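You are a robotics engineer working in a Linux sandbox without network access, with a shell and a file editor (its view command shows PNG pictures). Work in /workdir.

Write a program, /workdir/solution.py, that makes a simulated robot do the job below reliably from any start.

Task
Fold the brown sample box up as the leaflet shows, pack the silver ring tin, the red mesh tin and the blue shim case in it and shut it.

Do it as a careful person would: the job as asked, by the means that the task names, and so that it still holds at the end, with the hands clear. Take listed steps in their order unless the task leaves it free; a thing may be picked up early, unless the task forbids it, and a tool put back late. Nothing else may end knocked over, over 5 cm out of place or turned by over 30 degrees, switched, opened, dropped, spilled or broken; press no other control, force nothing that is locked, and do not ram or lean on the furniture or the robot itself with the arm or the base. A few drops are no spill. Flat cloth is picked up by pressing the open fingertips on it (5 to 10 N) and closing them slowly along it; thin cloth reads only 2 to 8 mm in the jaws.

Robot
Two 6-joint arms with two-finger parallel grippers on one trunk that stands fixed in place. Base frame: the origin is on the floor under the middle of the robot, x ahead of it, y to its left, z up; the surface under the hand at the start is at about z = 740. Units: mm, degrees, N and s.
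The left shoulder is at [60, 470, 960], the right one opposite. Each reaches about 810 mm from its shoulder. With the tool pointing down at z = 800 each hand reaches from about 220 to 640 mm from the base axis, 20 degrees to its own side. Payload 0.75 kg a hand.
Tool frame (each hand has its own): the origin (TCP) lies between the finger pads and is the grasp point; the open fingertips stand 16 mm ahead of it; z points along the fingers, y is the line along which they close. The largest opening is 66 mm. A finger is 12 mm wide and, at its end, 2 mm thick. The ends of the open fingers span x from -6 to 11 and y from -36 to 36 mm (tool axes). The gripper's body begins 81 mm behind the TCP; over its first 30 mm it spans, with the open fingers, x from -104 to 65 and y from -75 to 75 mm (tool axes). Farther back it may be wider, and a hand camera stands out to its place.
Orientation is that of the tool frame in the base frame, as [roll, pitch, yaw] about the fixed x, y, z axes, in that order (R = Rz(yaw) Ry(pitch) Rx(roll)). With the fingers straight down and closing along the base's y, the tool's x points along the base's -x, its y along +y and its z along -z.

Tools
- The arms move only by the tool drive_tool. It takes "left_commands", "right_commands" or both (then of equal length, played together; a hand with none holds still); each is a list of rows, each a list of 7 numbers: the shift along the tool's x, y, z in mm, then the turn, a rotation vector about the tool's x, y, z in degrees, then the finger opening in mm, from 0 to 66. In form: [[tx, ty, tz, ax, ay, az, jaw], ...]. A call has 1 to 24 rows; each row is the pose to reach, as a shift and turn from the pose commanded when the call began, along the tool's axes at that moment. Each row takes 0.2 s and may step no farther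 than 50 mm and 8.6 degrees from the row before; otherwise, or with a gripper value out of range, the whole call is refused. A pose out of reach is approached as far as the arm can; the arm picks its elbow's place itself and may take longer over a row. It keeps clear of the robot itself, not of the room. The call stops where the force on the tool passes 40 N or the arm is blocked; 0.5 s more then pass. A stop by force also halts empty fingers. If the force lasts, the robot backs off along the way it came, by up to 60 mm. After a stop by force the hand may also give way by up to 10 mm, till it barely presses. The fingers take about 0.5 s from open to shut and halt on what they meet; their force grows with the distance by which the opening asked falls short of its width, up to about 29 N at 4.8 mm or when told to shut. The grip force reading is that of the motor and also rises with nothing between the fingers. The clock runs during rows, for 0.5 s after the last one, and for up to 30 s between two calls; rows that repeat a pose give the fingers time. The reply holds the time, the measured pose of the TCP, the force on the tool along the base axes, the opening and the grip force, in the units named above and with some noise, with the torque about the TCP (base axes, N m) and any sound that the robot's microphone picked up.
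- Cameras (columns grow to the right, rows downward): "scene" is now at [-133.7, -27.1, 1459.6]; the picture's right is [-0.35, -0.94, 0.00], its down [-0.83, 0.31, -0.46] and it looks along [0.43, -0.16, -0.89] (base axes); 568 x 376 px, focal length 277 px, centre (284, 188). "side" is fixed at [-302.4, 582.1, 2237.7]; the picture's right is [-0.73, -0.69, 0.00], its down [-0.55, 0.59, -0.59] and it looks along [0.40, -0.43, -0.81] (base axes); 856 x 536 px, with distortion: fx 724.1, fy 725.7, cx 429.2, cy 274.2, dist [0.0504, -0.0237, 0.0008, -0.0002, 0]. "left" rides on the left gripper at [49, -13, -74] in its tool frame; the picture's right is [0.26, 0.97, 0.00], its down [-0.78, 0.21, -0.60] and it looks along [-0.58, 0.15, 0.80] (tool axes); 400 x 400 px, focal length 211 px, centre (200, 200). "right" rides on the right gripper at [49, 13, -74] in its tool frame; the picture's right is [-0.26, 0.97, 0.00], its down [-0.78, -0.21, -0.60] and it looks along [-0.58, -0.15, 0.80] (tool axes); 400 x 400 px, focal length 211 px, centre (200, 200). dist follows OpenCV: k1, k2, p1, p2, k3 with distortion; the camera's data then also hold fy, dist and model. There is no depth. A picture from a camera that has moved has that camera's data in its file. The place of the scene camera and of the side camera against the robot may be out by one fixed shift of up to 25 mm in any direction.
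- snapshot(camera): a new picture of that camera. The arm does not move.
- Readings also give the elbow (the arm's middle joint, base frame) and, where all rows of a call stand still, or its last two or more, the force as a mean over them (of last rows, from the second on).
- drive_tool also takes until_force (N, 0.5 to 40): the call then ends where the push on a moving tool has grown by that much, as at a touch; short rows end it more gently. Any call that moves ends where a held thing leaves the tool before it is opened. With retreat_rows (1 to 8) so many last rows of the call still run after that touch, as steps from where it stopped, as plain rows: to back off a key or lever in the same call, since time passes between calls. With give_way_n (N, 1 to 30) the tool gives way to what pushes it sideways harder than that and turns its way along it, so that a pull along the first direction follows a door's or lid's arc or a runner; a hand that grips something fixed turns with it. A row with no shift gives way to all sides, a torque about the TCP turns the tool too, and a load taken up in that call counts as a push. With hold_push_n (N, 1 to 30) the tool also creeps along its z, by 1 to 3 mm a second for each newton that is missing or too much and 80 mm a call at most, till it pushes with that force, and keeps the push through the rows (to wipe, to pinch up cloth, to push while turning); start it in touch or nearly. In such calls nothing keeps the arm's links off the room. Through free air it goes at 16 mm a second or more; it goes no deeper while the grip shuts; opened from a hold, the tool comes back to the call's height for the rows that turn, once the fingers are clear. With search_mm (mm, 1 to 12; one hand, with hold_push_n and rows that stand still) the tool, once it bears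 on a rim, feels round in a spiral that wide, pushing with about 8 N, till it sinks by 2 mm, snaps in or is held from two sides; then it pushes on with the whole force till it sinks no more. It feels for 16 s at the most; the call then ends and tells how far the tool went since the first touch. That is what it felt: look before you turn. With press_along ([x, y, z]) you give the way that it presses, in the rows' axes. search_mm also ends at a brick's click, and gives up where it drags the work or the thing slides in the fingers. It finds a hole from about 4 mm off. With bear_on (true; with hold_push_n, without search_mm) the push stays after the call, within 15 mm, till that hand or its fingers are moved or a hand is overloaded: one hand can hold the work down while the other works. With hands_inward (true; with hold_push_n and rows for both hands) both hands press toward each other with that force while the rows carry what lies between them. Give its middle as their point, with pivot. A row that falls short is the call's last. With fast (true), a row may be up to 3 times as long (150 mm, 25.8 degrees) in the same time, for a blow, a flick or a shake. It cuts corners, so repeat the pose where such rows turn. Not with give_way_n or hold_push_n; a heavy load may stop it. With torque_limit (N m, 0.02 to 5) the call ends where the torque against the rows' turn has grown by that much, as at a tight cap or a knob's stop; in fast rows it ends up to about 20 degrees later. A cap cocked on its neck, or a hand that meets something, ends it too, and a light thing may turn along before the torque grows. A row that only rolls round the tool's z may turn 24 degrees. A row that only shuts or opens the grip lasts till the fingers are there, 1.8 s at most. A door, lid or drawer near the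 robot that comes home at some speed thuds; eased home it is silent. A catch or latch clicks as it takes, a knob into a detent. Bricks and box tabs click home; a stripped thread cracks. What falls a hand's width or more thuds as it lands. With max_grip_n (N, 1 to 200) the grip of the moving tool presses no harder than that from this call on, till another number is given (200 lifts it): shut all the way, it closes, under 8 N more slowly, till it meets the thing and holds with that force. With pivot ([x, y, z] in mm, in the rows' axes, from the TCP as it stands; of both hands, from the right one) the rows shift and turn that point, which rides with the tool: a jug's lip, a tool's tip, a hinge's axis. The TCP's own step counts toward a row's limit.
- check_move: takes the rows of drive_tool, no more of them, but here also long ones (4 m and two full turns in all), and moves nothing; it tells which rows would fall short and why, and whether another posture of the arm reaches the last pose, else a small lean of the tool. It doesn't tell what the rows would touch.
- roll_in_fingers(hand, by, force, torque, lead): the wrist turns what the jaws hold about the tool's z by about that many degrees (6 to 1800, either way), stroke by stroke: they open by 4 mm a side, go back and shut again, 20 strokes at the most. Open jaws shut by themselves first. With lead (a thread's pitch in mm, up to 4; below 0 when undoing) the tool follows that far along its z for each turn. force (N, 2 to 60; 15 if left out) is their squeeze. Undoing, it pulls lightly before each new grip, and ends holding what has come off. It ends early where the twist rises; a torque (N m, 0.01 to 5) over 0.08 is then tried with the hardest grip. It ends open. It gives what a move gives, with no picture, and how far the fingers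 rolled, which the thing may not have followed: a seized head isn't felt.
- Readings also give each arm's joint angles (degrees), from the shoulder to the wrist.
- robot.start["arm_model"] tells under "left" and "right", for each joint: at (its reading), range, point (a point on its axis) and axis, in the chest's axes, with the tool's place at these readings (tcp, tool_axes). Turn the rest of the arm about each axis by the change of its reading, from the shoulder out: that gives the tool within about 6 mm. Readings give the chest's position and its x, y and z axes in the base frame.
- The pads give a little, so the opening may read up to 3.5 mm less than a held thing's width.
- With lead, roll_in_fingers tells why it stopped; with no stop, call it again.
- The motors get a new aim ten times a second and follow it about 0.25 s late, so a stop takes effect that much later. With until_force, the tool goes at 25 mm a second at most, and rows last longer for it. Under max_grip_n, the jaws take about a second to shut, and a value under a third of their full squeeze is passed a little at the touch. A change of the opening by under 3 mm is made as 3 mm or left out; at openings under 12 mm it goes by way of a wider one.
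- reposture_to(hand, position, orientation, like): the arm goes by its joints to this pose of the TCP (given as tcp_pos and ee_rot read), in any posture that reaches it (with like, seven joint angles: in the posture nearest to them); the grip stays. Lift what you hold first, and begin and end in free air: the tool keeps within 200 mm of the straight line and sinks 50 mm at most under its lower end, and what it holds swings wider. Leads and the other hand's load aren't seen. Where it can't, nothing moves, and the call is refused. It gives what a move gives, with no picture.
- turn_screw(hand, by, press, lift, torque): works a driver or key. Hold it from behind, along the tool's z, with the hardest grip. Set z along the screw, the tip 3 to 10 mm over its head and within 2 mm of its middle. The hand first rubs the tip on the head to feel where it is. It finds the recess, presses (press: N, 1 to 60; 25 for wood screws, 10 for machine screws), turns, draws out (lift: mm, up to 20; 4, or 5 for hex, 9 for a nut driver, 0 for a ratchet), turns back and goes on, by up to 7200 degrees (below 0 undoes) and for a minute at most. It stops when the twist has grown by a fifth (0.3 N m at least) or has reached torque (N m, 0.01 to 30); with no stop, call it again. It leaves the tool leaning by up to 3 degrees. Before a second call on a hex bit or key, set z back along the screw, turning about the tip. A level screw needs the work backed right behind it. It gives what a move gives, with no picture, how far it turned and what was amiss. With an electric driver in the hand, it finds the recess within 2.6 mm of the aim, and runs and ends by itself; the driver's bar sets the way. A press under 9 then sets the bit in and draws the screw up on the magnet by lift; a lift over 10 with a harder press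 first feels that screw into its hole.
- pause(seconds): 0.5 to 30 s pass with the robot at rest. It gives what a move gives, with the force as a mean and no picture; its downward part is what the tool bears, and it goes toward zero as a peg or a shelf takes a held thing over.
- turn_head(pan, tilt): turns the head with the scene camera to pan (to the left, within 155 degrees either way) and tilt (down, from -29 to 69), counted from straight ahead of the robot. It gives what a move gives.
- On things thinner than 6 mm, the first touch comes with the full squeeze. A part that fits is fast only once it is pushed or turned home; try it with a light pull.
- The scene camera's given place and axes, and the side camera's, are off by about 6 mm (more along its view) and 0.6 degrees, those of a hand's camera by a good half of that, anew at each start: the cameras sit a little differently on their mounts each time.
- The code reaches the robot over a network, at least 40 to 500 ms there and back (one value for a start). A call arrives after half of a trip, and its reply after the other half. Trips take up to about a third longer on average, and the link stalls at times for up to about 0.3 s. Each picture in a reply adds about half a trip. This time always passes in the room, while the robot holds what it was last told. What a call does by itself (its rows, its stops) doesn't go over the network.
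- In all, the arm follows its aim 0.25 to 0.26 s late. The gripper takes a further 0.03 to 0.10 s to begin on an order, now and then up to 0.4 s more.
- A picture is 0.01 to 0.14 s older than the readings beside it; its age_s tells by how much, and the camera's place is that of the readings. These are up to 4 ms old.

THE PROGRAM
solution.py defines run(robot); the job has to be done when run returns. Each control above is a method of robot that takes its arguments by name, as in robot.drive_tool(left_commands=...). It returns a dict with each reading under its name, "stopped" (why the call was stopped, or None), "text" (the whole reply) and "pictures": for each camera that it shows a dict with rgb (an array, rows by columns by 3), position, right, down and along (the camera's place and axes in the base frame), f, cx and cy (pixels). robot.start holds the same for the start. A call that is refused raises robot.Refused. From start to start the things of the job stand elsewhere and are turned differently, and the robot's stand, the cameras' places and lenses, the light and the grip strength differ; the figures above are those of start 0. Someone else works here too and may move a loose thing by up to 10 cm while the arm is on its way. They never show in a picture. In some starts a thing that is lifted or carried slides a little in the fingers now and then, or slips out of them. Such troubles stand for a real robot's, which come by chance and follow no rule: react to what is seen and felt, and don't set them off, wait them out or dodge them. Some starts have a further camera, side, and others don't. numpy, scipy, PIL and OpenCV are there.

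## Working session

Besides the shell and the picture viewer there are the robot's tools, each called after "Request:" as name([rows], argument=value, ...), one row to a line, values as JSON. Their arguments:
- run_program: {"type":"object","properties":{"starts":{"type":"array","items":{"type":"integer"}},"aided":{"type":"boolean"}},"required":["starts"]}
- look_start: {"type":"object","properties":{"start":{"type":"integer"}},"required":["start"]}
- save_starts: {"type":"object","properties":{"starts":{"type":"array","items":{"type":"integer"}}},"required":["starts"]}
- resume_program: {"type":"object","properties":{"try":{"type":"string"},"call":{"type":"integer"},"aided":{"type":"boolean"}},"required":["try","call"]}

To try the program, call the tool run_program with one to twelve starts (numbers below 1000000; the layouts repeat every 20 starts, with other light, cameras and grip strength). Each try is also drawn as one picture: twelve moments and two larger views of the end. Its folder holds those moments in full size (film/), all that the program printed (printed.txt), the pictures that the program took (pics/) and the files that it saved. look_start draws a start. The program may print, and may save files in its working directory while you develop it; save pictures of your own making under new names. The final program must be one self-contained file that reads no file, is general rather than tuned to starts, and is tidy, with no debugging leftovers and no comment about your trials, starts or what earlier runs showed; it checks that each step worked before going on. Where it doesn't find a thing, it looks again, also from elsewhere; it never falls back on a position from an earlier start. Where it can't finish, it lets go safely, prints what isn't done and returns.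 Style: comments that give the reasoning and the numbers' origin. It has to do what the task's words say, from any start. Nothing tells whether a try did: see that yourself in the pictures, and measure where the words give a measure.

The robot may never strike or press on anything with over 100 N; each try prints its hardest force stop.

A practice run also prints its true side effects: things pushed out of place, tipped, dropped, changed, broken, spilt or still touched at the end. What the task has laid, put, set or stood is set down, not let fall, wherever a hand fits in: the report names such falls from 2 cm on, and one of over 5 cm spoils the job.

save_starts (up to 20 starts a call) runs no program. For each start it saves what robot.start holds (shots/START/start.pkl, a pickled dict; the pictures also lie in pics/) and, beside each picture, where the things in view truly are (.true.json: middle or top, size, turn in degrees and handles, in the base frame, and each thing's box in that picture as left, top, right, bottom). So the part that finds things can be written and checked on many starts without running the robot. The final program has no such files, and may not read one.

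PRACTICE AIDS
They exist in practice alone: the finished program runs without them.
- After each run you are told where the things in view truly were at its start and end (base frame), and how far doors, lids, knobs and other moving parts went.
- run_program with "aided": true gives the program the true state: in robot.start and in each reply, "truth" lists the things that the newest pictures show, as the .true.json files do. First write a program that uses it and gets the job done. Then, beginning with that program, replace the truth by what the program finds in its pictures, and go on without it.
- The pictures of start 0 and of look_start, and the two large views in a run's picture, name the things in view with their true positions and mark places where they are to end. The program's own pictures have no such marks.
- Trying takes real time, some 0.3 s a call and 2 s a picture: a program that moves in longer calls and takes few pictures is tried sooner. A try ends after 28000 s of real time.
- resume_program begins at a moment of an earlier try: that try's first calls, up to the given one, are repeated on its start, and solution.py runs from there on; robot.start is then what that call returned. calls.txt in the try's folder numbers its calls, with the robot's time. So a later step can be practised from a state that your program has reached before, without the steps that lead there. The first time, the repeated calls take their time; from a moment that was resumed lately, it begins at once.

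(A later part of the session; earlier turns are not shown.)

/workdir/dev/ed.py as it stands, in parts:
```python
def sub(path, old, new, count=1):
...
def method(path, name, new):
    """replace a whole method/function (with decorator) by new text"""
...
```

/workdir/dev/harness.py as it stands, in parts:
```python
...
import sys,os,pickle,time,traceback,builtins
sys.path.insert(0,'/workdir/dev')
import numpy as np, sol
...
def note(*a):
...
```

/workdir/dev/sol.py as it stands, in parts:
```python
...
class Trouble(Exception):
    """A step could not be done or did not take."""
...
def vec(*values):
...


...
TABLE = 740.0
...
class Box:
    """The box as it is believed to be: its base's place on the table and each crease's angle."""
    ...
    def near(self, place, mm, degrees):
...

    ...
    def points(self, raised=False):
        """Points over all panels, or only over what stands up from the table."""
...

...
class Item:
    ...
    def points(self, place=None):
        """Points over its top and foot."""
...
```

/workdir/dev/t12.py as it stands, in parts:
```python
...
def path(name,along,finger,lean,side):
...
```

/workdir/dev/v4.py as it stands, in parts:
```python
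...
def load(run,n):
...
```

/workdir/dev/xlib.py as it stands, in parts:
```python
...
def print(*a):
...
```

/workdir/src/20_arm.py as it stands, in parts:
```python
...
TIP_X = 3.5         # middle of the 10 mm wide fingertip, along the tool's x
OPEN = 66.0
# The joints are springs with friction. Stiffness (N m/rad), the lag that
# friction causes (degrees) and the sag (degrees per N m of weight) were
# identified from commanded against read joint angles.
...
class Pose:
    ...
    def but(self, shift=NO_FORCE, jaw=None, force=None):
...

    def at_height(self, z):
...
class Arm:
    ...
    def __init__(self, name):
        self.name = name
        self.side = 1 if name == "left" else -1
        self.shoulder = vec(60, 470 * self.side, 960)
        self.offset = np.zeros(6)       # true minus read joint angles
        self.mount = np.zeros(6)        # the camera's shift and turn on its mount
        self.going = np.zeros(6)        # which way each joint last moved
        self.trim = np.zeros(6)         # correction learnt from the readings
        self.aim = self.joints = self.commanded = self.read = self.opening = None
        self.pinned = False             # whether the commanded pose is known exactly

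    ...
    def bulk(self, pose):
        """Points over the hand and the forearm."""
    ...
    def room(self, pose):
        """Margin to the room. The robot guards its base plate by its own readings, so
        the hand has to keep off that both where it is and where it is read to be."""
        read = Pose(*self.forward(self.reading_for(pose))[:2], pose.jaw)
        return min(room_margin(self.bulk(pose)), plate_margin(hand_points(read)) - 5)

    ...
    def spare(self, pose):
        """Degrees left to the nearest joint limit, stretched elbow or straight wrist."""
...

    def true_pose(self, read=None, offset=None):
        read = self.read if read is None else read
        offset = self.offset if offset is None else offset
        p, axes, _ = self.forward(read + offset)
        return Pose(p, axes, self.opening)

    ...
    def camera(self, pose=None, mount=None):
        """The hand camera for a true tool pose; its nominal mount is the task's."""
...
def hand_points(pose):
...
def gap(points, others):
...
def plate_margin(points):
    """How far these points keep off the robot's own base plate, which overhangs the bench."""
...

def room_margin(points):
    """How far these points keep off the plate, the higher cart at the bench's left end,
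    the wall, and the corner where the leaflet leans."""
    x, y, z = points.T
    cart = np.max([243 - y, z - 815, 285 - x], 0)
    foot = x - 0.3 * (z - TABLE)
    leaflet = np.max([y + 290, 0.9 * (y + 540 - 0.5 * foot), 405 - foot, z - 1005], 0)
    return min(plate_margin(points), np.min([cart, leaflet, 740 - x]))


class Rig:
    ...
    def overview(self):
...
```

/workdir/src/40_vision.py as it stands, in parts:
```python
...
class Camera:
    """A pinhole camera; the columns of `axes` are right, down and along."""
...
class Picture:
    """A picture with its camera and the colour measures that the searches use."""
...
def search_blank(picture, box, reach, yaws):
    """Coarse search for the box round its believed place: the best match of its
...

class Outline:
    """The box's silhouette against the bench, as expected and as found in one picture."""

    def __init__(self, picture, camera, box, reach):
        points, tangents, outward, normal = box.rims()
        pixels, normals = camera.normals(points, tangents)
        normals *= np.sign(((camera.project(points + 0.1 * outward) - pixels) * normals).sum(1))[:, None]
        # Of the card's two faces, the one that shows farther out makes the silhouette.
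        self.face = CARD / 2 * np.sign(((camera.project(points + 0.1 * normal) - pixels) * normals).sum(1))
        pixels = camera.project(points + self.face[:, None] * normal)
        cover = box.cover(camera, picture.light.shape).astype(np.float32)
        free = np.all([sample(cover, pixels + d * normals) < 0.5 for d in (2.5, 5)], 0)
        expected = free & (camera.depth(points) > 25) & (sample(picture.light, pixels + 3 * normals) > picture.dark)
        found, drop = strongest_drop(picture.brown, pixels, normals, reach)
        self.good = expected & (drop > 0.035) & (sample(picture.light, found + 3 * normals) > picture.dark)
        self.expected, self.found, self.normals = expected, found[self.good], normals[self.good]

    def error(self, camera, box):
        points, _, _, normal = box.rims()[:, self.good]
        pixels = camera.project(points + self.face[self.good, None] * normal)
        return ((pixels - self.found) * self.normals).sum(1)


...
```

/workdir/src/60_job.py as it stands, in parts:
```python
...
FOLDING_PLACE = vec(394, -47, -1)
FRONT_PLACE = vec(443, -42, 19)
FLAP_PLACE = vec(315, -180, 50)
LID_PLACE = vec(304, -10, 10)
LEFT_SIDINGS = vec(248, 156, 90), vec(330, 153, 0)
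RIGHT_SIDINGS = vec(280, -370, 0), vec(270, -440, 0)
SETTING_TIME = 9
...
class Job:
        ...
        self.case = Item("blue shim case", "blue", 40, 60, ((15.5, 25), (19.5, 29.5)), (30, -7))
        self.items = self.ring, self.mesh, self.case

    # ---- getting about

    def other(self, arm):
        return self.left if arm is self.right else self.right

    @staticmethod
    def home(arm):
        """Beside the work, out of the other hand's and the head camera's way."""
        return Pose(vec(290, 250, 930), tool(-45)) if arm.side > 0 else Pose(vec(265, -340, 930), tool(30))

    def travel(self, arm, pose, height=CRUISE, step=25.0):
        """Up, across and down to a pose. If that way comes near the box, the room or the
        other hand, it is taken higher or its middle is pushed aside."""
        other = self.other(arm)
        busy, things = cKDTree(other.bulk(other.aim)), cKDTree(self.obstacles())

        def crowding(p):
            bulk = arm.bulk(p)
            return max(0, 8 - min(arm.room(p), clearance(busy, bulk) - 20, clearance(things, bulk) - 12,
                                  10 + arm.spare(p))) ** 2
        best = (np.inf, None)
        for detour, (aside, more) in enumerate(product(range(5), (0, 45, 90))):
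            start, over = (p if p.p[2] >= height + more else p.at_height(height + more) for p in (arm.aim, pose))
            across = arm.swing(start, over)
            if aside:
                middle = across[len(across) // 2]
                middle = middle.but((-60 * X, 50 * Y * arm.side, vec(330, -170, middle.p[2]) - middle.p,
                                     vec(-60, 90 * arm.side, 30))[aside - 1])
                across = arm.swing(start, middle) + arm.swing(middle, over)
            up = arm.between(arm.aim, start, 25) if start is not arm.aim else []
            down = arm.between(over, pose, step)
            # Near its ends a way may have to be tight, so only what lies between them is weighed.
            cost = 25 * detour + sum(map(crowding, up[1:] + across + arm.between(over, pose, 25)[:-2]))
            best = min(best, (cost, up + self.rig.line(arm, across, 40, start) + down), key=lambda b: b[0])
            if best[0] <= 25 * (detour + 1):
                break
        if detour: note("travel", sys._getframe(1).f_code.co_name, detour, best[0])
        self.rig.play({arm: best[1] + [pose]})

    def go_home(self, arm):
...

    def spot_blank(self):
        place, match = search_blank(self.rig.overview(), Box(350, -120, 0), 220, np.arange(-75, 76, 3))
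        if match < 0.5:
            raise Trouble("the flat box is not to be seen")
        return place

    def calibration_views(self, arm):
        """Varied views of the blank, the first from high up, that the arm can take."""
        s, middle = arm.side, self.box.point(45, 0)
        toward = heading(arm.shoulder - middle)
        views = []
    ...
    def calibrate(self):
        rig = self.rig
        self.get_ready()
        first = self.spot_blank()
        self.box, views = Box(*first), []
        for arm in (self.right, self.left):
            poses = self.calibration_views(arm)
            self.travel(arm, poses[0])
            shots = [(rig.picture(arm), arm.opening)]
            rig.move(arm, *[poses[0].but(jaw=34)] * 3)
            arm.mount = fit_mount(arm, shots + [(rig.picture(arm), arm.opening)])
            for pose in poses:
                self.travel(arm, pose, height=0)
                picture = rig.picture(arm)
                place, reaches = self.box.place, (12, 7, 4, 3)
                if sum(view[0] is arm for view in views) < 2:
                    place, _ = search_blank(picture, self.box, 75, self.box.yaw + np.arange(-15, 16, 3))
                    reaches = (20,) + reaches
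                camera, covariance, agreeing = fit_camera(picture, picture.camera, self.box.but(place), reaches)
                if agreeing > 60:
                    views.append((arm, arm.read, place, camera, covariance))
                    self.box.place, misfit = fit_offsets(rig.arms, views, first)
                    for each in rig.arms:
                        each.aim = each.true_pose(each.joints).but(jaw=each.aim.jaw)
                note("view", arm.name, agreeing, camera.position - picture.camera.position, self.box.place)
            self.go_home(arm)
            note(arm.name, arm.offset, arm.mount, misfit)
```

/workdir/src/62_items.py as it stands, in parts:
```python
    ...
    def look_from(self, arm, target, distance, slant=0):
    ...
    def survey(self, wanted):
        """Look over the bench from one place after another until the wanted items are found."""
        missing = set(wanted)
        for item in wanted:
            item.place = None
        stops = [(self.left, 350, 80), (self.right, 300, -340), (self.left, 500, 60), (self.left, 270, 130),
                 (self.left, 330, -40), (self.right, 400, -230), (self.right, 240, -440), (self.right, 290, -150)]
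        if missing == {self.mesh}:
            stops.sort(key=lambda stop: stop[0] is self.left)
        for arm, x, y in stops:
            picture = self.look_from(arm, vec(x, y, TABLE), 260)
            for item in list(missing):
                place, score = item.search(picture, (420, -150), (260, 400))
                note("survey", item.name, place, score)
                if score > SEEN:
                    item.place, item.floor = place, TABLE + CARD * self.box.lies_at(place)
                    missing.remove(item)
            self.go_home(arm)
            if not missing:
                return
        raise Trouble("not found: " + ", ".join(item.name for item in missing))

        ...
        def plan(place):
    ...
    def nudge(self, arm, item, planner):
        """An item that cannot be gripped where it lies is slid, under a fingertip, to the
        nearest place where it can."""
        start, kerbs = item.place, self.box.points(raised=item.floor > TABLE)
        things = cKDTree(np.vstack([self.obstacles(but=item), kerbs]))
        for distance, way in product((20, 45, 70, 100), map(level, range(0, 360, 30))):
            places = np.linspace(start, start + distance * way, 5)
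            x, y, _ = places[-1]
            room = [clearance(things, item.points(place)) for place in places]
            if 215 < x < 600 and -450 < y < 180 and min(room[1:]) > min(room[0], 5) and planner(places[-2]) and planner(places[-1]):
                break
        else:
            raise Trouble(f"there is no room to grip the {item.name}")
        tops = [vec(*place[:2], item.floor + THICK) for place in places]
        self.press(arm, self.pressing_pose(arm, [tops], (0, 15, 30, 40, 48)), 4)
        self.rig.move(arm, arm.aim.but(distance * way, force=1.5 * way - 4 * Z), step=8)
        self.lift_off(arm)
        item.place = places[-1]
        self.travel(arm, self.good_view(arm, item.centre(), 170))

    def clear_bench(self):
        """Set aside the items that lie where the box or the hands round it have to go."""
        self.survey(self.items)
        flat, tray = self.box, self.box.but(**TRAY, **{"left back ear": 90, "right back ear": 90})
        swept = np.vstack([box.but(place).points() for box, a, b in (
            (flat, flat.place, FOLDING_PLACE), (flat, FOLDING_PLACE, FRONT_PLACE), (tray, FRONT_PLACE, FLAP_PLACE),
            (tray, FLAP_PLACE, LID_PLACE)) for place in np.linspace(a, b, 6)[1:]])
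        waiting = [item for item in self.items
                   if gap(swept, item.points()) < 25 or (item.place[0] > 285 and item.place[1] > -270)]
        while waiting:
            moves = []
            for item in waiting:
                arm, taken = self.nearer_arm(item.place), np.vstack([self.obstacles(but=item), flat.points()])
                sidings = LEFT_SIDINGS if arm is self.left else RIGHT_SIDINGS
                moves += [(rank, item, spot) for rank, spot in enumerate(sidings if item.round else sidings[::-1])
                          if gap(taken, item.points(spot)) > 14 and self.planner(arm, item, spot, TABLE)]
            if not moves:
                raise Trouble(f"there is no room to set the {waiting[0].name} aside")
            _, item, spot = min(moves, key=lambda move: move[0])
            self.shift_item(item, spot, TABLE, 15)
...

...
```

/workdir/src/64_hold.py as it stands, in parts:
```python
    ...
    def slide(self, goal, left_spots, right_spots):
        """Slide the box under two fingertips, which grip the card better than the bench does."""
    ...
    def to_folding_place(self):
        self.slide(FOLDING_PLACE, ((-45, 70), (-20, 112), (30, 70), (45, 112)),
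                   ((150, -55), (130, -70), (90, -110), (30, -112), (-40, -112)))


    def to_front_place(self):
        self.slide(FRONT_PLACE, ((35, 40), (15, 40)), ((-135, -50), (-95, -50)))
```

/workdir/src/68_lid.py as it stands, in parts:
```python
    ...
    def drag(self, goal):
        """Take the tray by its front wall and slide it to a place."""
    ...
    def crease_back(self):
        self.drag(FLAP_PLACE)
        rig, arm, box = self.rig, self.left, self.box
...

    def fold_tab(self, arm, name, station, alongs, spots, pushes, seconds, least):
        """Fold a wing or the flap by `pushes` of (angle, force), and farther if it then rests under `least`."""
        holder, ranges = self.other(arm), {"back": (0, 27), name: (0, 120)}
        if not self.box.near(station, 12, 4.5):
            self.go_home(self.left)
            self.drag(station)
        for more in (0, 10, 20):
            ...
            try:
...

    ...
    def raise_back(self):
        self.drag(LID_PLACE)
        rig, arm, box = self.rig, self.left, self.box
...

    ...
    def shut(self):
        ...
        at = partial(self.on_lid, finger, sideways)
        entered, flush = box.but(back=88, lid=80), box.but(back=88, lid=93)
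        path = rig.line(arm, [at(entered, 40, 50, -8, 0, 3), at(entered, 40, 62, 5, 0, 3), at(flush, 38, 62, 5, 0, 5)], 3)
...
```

```bash
cd /workdir && cat > /tmp/e.py <<'E'
import sys; sys.path.insert(0,'/workdir/dev')
from ed import *
sub('20_arm.py','''        self.pinned = False             # whether''','''        self.aside = 0.0                # how far the bench's left end lies beyond BENCH_END
        self.pinned = False             # whether''')
sub('20_arm.py','''        return min(room_margin(self.bulk(pose)), plate_margin(hand_points(read)) - 5)''',
'''        bulk = self.bulk(pose)
        return min(room_margin(bulk - self.aside * Y), plate_margin(bulk), plate_margin(hand_points(read)) - 5)''')
method('20_arm.py','room_margin','''
def room_margin(points):
    """How far these points keep off the higher cart at the bench's left end, the wall, and
    the corner where the leaflet leans (as surveyed with that end at BENCH_END)."""
    x, y, z = points.T
    cart = np.max([BENCH_END + 17 - y, z - 815, 285 - x], 0)
    foot = x - 0.3 * (z - TABLE)
    leaflet = np.max([y + 290, 0.9 * (y + 540 - 0.5 * foot), 405 - foot, z - 1005], 0)
    return np.min([cart, leaflet, 740 - x])
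''')
sub('20_arm.py','''OPEN = 66.0
''','''OPEN = 66.0
BENCH_END = 226.0   # y of the bench's left end, to which the places in the room are referred
''')
sub('40_vision.py','''class Outline:''','''def find_bench_end(picture):
    """The y at which the light bench gives way to the dark gap beside the cart."""
    light, _, y = picture.plan(picture.light, (450, BENCH_END), (200, 130), 2.0, TABLE)
    drop = np.median(np.nan_to_num(light[:, :-4] - light[:, 4:]), 0)
    if drop.max() < 0.5 * picture.dark:
        raise Trouble("the bench's end is not to be seen")
    return y[2 + drop.argmax()]


class Outline:''')
method('60_job.py','spot_blank','''
    def spot_blank(self):
        """First, rough places of the bench's end and of the blank, from the head camera."""
        picture = self.rig.overview()
        self.left.aside = self.right.aside = find_bench_end(picture) - BENCH_END
        place, match = search_blank(picture, Box(*self.station(vec(350, -120, 0))), 220, np.arange(-75, 76, 3))
        if match < 0.5:
            raise Trouble("the flat box is not to be seen")
        return place
''')
sub('60_job.py','''    @staticmethod
    def home(arm):''','''    def station(self, place):
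        """A place on the bench, wherever along it the robot stands."""
        return place + self.left.aside * Y

    @staticmethod
    def home(arm):''')
sub('60_job.py','''            note(arm.name, arm.offset, arm.mount, misfit)''','''            note(arm.name, arm.offset, arm.mount, misfit)
        # The head camera is out by as much at the bench's end as it proved to be at the blank.
        self.left.aside = self.right.aside = self.left.aside + self.box.place[1] - first[1]
        note("aside", self.left.aside, self.box.place - first)''')
sub('62_items.py','''        swept = np.vstack([box.but(place).points() for box, a, b in (
            (flat, flat.place, FOLDING_PLACE), (flat, FOLDING_PLACE, FRONT_PLACE), (tray, FRONT_PLACE, FLAP_PLACE),
            (tray, FLAP_PLACE, LID_PLACE)) for place in np.linspace(a, b, 6)[1:]])
        waiting = [item for item in self.items
                   if gap(swept, item.points()) < 25 or (item.place[0] > 285 and item.place[1] > -270)]''',
'''        route = [flat.place, *map(self.station, (FOLDING_PLACE, FRONT_PLACE, FLAP_PLACE, LID_PLACE))]
        swept = np.vstack([box.but(place).points() for box, a, b in zip((flat, flat, tray, tray), route, route[1:])
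                           for place in np.linspace(a, b, 6)[1:]])
        waiting = [item for item in self.items if gap(swept, item.points()) < 25
                   or (item.place[:2] > self.station(vec(285, -270, 0))[:2]).all()]''')
sub('62_items.py','''                sidings = LEFT_SIDINGS if arm is self.left else RIGHT_SIDINGS
''','''                sidings = self.station(LEFT_SIDINGS if arm is self.left else RIGHT_SIDINGS)
''')
sub('60_job.py','''LEFT_SIDINGS = vec(248, 156, 90), vec(330, 153, 0)
RIGHT_SIDINGS = vec(280, -370, 0), vec(270, -440, 0)''','''LEFT_SIDINGS = vec((248, 156, 90), (330, 153, 0))
RIGHT_SIDINGS = vec((280, -370, 0), (270, -440, 0))''')
sub('62_items.py','''            x, y, _ = places[-1]
''','''            x, y, _ = places[-1] - self.station(np.zeros(3))
''')
sub('62_items.py','''215 < x < 600''','''230 < x < 600''')
sub('62_items.py','''self.look_from(arm, vec(x, y, TABLE), 260)''','''self.look_from(arm, self.station(vec(x, y, TABLE)), 260)''')
sub('64_hold.py','self.slide(FOLDING_PLACE,','self.slide(self.station(FOLDING_PLACE),')
sub('64_hold.py','self.slide(FRONT_PLACE,','self.slide(self.station(FRONT_PLACE),')
sub('68_lid.py','self.drag(FLAP_PLACE)','self.drag(self.station(FLAP_PLACE))')
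sub('68_lid.py','self.drag(LID_PLACE)','self.drag(self.station(LID_PLACE))')
sub('68_lid.py','''        if not self.box.near(station, 12, 4.5):
            self.go_home(self.left)
            self.drag(station)''','''        if not self.box.near(self.station(place), 12, 4.5):
            self.go_home(self.left)
            self.drag(self.station(place))''')
sub('68_lid.py','def fold_tab(self, arm, name, station,','def fold_tab(self, arm, name, place,')
sub('68_lid.py','box.but(back=88, lid=93)','box.but(back=88, lid=92)')
# travel: no higher than the arm reaches
sub('60_job.py','''            start, over = (p if p.p[2] >= height + more else p.at_height(height + more) for p in (arm.aim, pose))
''','''            start, over = (arm.aloft(p, height + more) for p in (arm.aim, pose))
''')
sub('20_arm.py','''    def true_pose(self, read''','''    def aloft(self, pose, height):
        """The pose raised to this height, or as far toward it as the arm reaches."""
        raised = (pose.at_height(z) for z in np.arange(height, pose.p[2], -12))
        return next((p for p in raised if self.spare(p) > min(self.spare(pose) - 1, -1)), pose)

    def true_pose(self, read''')
E
python3 /tmp/e.py && ./build.sh && cat > /tmp/a.py <<'E'
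import pickle,sys,glob,json
sys.path.insert(0,'/workdir/dev')
from harness import *
for d in sorted(glob.glob('runs/059_*')+glob.glob('runs/06[02]_*')):
    s=None
    for f in sorted(glob.glob(d+'/snap*.pkl')):
        s=pickle.load(open(f,'rb'))
        if s['cam']=='scene': break
    if not s or s['cam']!='scene': continue
    shot=s['shot'];axes=np.stack([shot['right'],shot['down'],shot['along']],1)
    P=Picture(shot['rgb'],Camera(vec(*shot['position']),axes,(shot['f'],shot['cx'],shot['cy'])))
    light, _, y = P.plan(P.light, (450, BENCH_END), (200, 130), 2.0, TABLE)
    drop = np.median(np.nan_to_num(light[:, :-4] - light[:, 4:]), 0)
    e=find_bench_end(P);first,m=search_blank(P, Box(350,-120,0), 220, np.arange(-75, 76, 3))
    try: j,n,T=pickle.load(open(d+'/state_s00.pkl','rb'));b=j.box.place
    except: b=first
    print(d,e,round(drop.max()/P.dark,2),np.sort(drop[abs(y[2:-2]-e)>14])[-1].round(),b-first,round(e+b[1]-first[1]),s['T']['brown sample box']['centre']-vec(*b[:2],741))
E
python3 /tmp/a.py
```

```text
runs/059_start1 234.0 1.8 6.0 [-19.1  -4.2   0.2] 230 [-6.9 -2.8  0. ]
runs/059_start2 216.0 1.78 5.0 [-28.6   8.1  -0.5] 224 [3.6 1.9 0. ]
runs/059_start3 246.0 1.83 7.0 [ -9.8 -16.2  -0.1] 230 [0.8 1.2 0. ]
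runs/059_start5 220.0 2.02 7.0 [-11.9   8.2   0.7] 228 [-1.1 -1.2  0. ]
runs/059_start6 228.0 2.07 9.0 [-12.9   1.6  -0.8] 230 [ 0.9 -0.6  0. ]
runs/060_start10 216.0 1.66 5.0 [-12.5  10.5  -2.1] 227 [1.5 0.5 0. ]
runs/060_start11 208.0 1.78 4.0 [0. 0. 0.] 208 [ 6. 16.  0.]
runs/060_start4 226.0 1.93 7.0 [0. 0. 0.] 226 [ 1. -5.  0.]
runs/060_start7 222.0 2.03 6.0 [-21.5  10.2   0.3] 232 [-2.5 -1.2  0. ]
runs/060_start8 238.0 2.21 8.0 [-16.5  -5.9  -0.1] 232 [-6.5 -4.1  0. ]
runs/060_start9 226.0 1.85 8.0 [-27.    6.4  -1.7] 232 [-1.   2.6  0. ]
runs/062_start11 208.0 1.81 6.0 [ 8.3 18.4 -1.3] 226 [-2.3 -2.4  0. ]
runs/062_start12 232.0 1.66 4.0 [  5.1 -12.5   1.6] 220 [4.9 3.5 0. ]
runs/062_start13 200.0 1.75 5.0 [14.3 24.8  0.3] 225 [-8.3 -3.8  0. ]
runs/062_start14 218.0 1.88 6.0 [-3.7  6.   0.9] 224 [-6.3  0.   0. ]
runs/062_start15 158.0 1.88 4.0 [-15.3  20.3   1.2] 178 [ 5.3 -0.3  0. ]
runs/062_start4 226.0 1.93 7.0 [ 6.7 -4.6  0.3] 221 [-5.7 -0.4  0. ]
```

```bash
cd /workdir && sed -i 's/^    j=fresh();T=layout(k);b=T\[.brown sample box.\];j.box=Box(\*b\[.centre.\]\[:2\],b\[.yaw.\]+90)/    j=fresh();T=layout(k);b=T["brown sample box"];import os;D=float(os.environ.get("ASIDE",0));j.box=Box(*(vec(*b["centre"][:2])+(0,D)),b["yaw"]+90)\n    for a in j.rig.arms: a.aside=D-50*(k==15)/; s/it.place=vec(\*t\[.centre.\]\[:2\],t\[.yaw.\]+90) if t else vec(290,-400,0)/it.place=(vec(*t["centre"][:2],t["yaw"]+90) if t else vec(290,-400,0))+D*Y/' dev/d1.py && head -16 dev/d1.py | tail -9; nproc; (ASIDE=0 python3 dev/d1.py 1 17 0 > /tmp/o0 2>&1 & ASIDE=0 python3 dev/d1.py 1 17 15 > /tmp/o1 2>&1 & ASIDE=50 python3 dev/d1.py 1 17 0 > /tmp/o2 2>&1 & wait); cat /tmp/o0 /tmp/o1 /tmp/o2
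```

```text
def setup(k):
    j=fresh();T=layout(k);b=T["brown sample box"];import os;D=float(os.environ.get("ASIDE",0));j.box=Box(*(vec(*b["centre"][:2])+(0,D)),b["yaw"]+90)
    for a in j.rig.arms: a.aside=D-50*(k==15)
    for it in j.items:
        t=T.get(it.name)
        it.place=(vec(*t["centre"][:2],t["yaw"]+90) if t else vec(290,-400,0))+D*Y
        it.search=(lambda it:lambda p,c,h,f=0:(it.place.copy(),1.0))(it)
    j.survey=lambda w:None;j.gauge=lambda p,r:None
    old=j.rig.play
2
LAYOUT 0 [ 336. -141.   14.] [array([269., 116.,  -3.]), array([ 301., -361.,  -14.]), array([430.,  79.,  24.])]
  -> [array([283.,  35.,  10.]), array([297., -63.,  10.]), array([335., -12.,  10.])] 37
spare, hand-hand, body-things, body-table, room
raise_side:right side>start_fold:right side>kink:right side r          [33. 99. 54. 29. 10.]
raise_side:left side>start_fold:left side>kink:left side l             [27. 96. 18. 29.  9.]
fold_ear:left front ear>swing_ear:left front ear l                     [15. 57. 52. 70.  2.]
fold_ear:right front ear>swing_ear:right front ear r                   [ 8. 46. 54. 72.  8.]
fold_ear:right back ear>swing_ear:right back ear r                     [13. 55. 33. 51.  5.]
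fold_front>crease_roll r                                               [ 9. 41. 11. 54. 22.]
fold_front>lock_front r                                                [ 9. 29. 34. 87. 60.]
fold_front>lock_front>click_home r                                     [25. 35. 17. 82. 96.]
crease_back r                                                          [ 15. 130.  70. 108.   7.]
crease_back l                                                          [ 4. 43. 28. 40. -0.]
fold_wing>fold_tab:left wing>fold_over:left wing l                     [ 5. 36. 15. 31. 33.]
fold_wing>fold_tab:left wing>lift_off r                                [15. 71. 15. 29. 98.]
fold_wing>fold_tab:right wing>drag>release_tray r                      [ 29. 110.  70. 114.   9.]
fold_wing>fold_tab:right wing>lift_off l                               [14. 67.  3. 47. 81.]
raise_back>grip_tray>travel r                                          [24. 71. 90. 62.  8.]
raise_back>grip_tray r                                                 [ 22. 278.  60.  38.   4.]
raise_back>release_tray r                                              [ 22. 208.  60.  38.   4.]
pack>shift_item>take l                                                 [ 30. 310.  18.  60.  11.]
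shut>grip_tray>travel r                                                [24. 54. 90. 62.  8.]
shut>grip_tray r                                                       [ 22. 101.  60.  38.   4.]
shut>travel l                                                          [  1. 109.  18. 172. 124.]
shut l                                                                 [ 20.  28.  10. 106.   0.]
shut>release_tray r                                                    [22. 81. 60. 38.  4.]
shut>go_home>travel r                                                  [ 21.  28. 103.  92.  27.]
shut r                                                                 [ 13.  28.  35.  58. 135.]
shut>lift_off l                                                        [ 28.  28.  10. 106.   2.]
shut>lift_off r                                                        [ 14.  28.  39.  58. 152.]
LAYOUT 15 [ 394. -175.  -20.] [array([281.,   9.,  -8.]), array([ 260., -428.,   -6.]), array([504.,  41.,   7.])]
  -> [array([283., -15.,  10.]), array([ 297., -113.,   10.]), array([335., -62.,  10.])] 37
spare, hand-hand, body-things, body-table, room
clear_bench>shift_item>take>travel l                                   [  3. 152. 115. 127.  30.]
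raise_side:right side>start_fold:right side>kink:right side r          [35. 99. 91. 29. 10.]
raise_side:left side>start_fold:left side>kink:left side l             [24. 95. 18. 29.  9.]
fold_ear:left front ear>swing_ear:left front ear l                     [15. 44. 49. 66.  2.]
fold_ear:right front ear>hold>press l                                  [  4. 246.  11.  31.  84.]
fold_ear:right front ear>swing_ear:right front ear r                   [ 4. 46. 54. 72.  7.]
fold_ear:right front ear>let_go>lift_off l                             [  4. 226.  11.  31.  84.]
fold_ear:left back ear>measure>look_from>travel l                      [  3. 115. 104. 119.  70.]
fold_ear:left back ear>swing_ear:left back ear l                       [-1. 55. 23. 39. 17.]
fold_ear:right back ear>swing_ear:right back ear r                     [ 9. 51. 32. 51.  5.]
fold_front>crease_roll r                                               [ 7. 29. 11. 54. 22.]
fold_front>lock_front r                                                [ 4. 22. 34. 87. 59.]
fold_front>lock_front>click_home r                                     [30. 26. 17. 82. 96.]
crease_back r                                                          [ 13. 130.  70. 108.   6.]
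crease_back l                                                          [ 8. 43. 28. 40. -1.]
fold_wing>fold_tab:left wing>fold_over:left wing>travel l              [  2. 194.  24.  38.  29.]
fold_wing>fold_tab:left wing>fold_over:left wing l                     [ 2. 33. 15. 31. 33.]
fold_wing>fold_tab:right wing>drag>release_tray r                      [ 36. 156.  70. 114.   8.]
fold_wing>fold_tab:right wing>lift_off l                               [ 7. 68.  3. 47. 81.]
raise_back>grip_tray>travel r                                          [ 26. 121.  90.  62.   8.]
raise_back>grip_tray r                                                 [ 25. 321.  60.  38.   4.]
raise_back>release_tray r                                              [ 25. 208.  60.  38.   4.]
shut>grip_tray>travel r                                                [26. 73. 90. 62.  8.]
shut>grip_tray r                                                       [ 25. 111.  60.  38.   4.]
shut>travel l                                                          [  0. 118.  14. 163. 107.]
shut l                                                                 [11. 37.  6. 96. -6.]
shut>release_tray r                                                    [25. 82. 60. 38.  4.]
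shut>lift_off l                                                        [25. 38.  6. 96. -2.]
LAYOUT 0 [336. -91.  14.] [array([269., 166.,  -3.]), array([ 301., -311.,  -14.]), array([430., 129.,  24.])]
  -> [array([283.,  85.,  10.]), array([297., -13.,  10.]), array([335.,  38.,  10.])] 36
spare, hand-hand, body-things, body-table, room
raise_side:right side>to_folding_place>slide>press r                   [ 18.  78. 151.  60.   8.]
raise_side:right side>start_fold:right side>kink:right side r          [30. 99. 54. 29. 10.]
raise_side:left side>start_fold:left side>kink:left side l             [ 30. 105.  18.  29.   9.]
fold_ear:left front ear>swing_ear:left front ear l                     [10. 45. 54. 72.  2.]
fold_ear:right front ear>swing_ear:right front ear r                   [13. 43. 54. 72.  9.]
fold_ear:right back ear>swing_ear:right back ear r                     [14. 59. 34. 51.  5.]
fold_front>crease_roll r                                               [10. 41. 11. 54. 23.]
fold_front>lock_front r                                                [14. 30. 34. 87. 60.]
fold_front>lock_front>click_home r                                     [19. 35. 17. 82. 96.]
crease_back r                                                          [ 19. 130.  70. 108.   8.]
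crease_back>travel l                                                   [  2. 162.  64.  79.  18.]
crease_back l                                                          [ 1. 43. 28. 40.  1.]
crease_back>measure>look_from>travel l                                 [  2. 283.  58.  75.  10.]
fold_wing>fold_tab:left wing>fold_over:left wing l                     [ 8. 36. 15. 31. 33.]
fold_wing>fold_tab:left wing>lift_off r                                [ 9. 71. 14. 29. 95.]
fold_flap>fold_tab:flap>fold_over:flap>press r                         [10. 52. 17. 30. 41.]
fold_wing>fold_tab:right wing>drag>release_tray r                      [ 22.  68.  70. 114.   9.]
fold_wing>fold_tab:right wing>lift_off l                               [18. 68.  3. 47. 88.]
raise_back>grip_tray>travel r                                          [22. 66. 90. 62.  8.]
raise_back>grip_tray r                                                 [ 20. 238.  60.  38.   3.]
raise_back>release_tray r                                              [ 20. 208.  60.  38.   3.]
pack>shift_item>take l                                                 [ 30. 360.  18.  60.  11.]
shut>grip_tray>travel r                                                [22. 55. 90. 62.  8.]
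shut>grip_tray r                                                       [ 20. 101.  60.  38.   3.]
shut l                                                                 [ 18.  28.  10. 106.   0.]
shut>release_tray r                                                    [20. 81. 60. 38.  3.]
shut>go_home>travel r                                                  [ 10.  28. 103.  92.  27.]
shut r                                                                 [  5.  28.  35.  58. 127.]
shut>lift_off l                                                        [ 24.  28.  10. 106.   3.]
shut>lift_off r                                                        [  5.  28.  39.  58. 137.]
```

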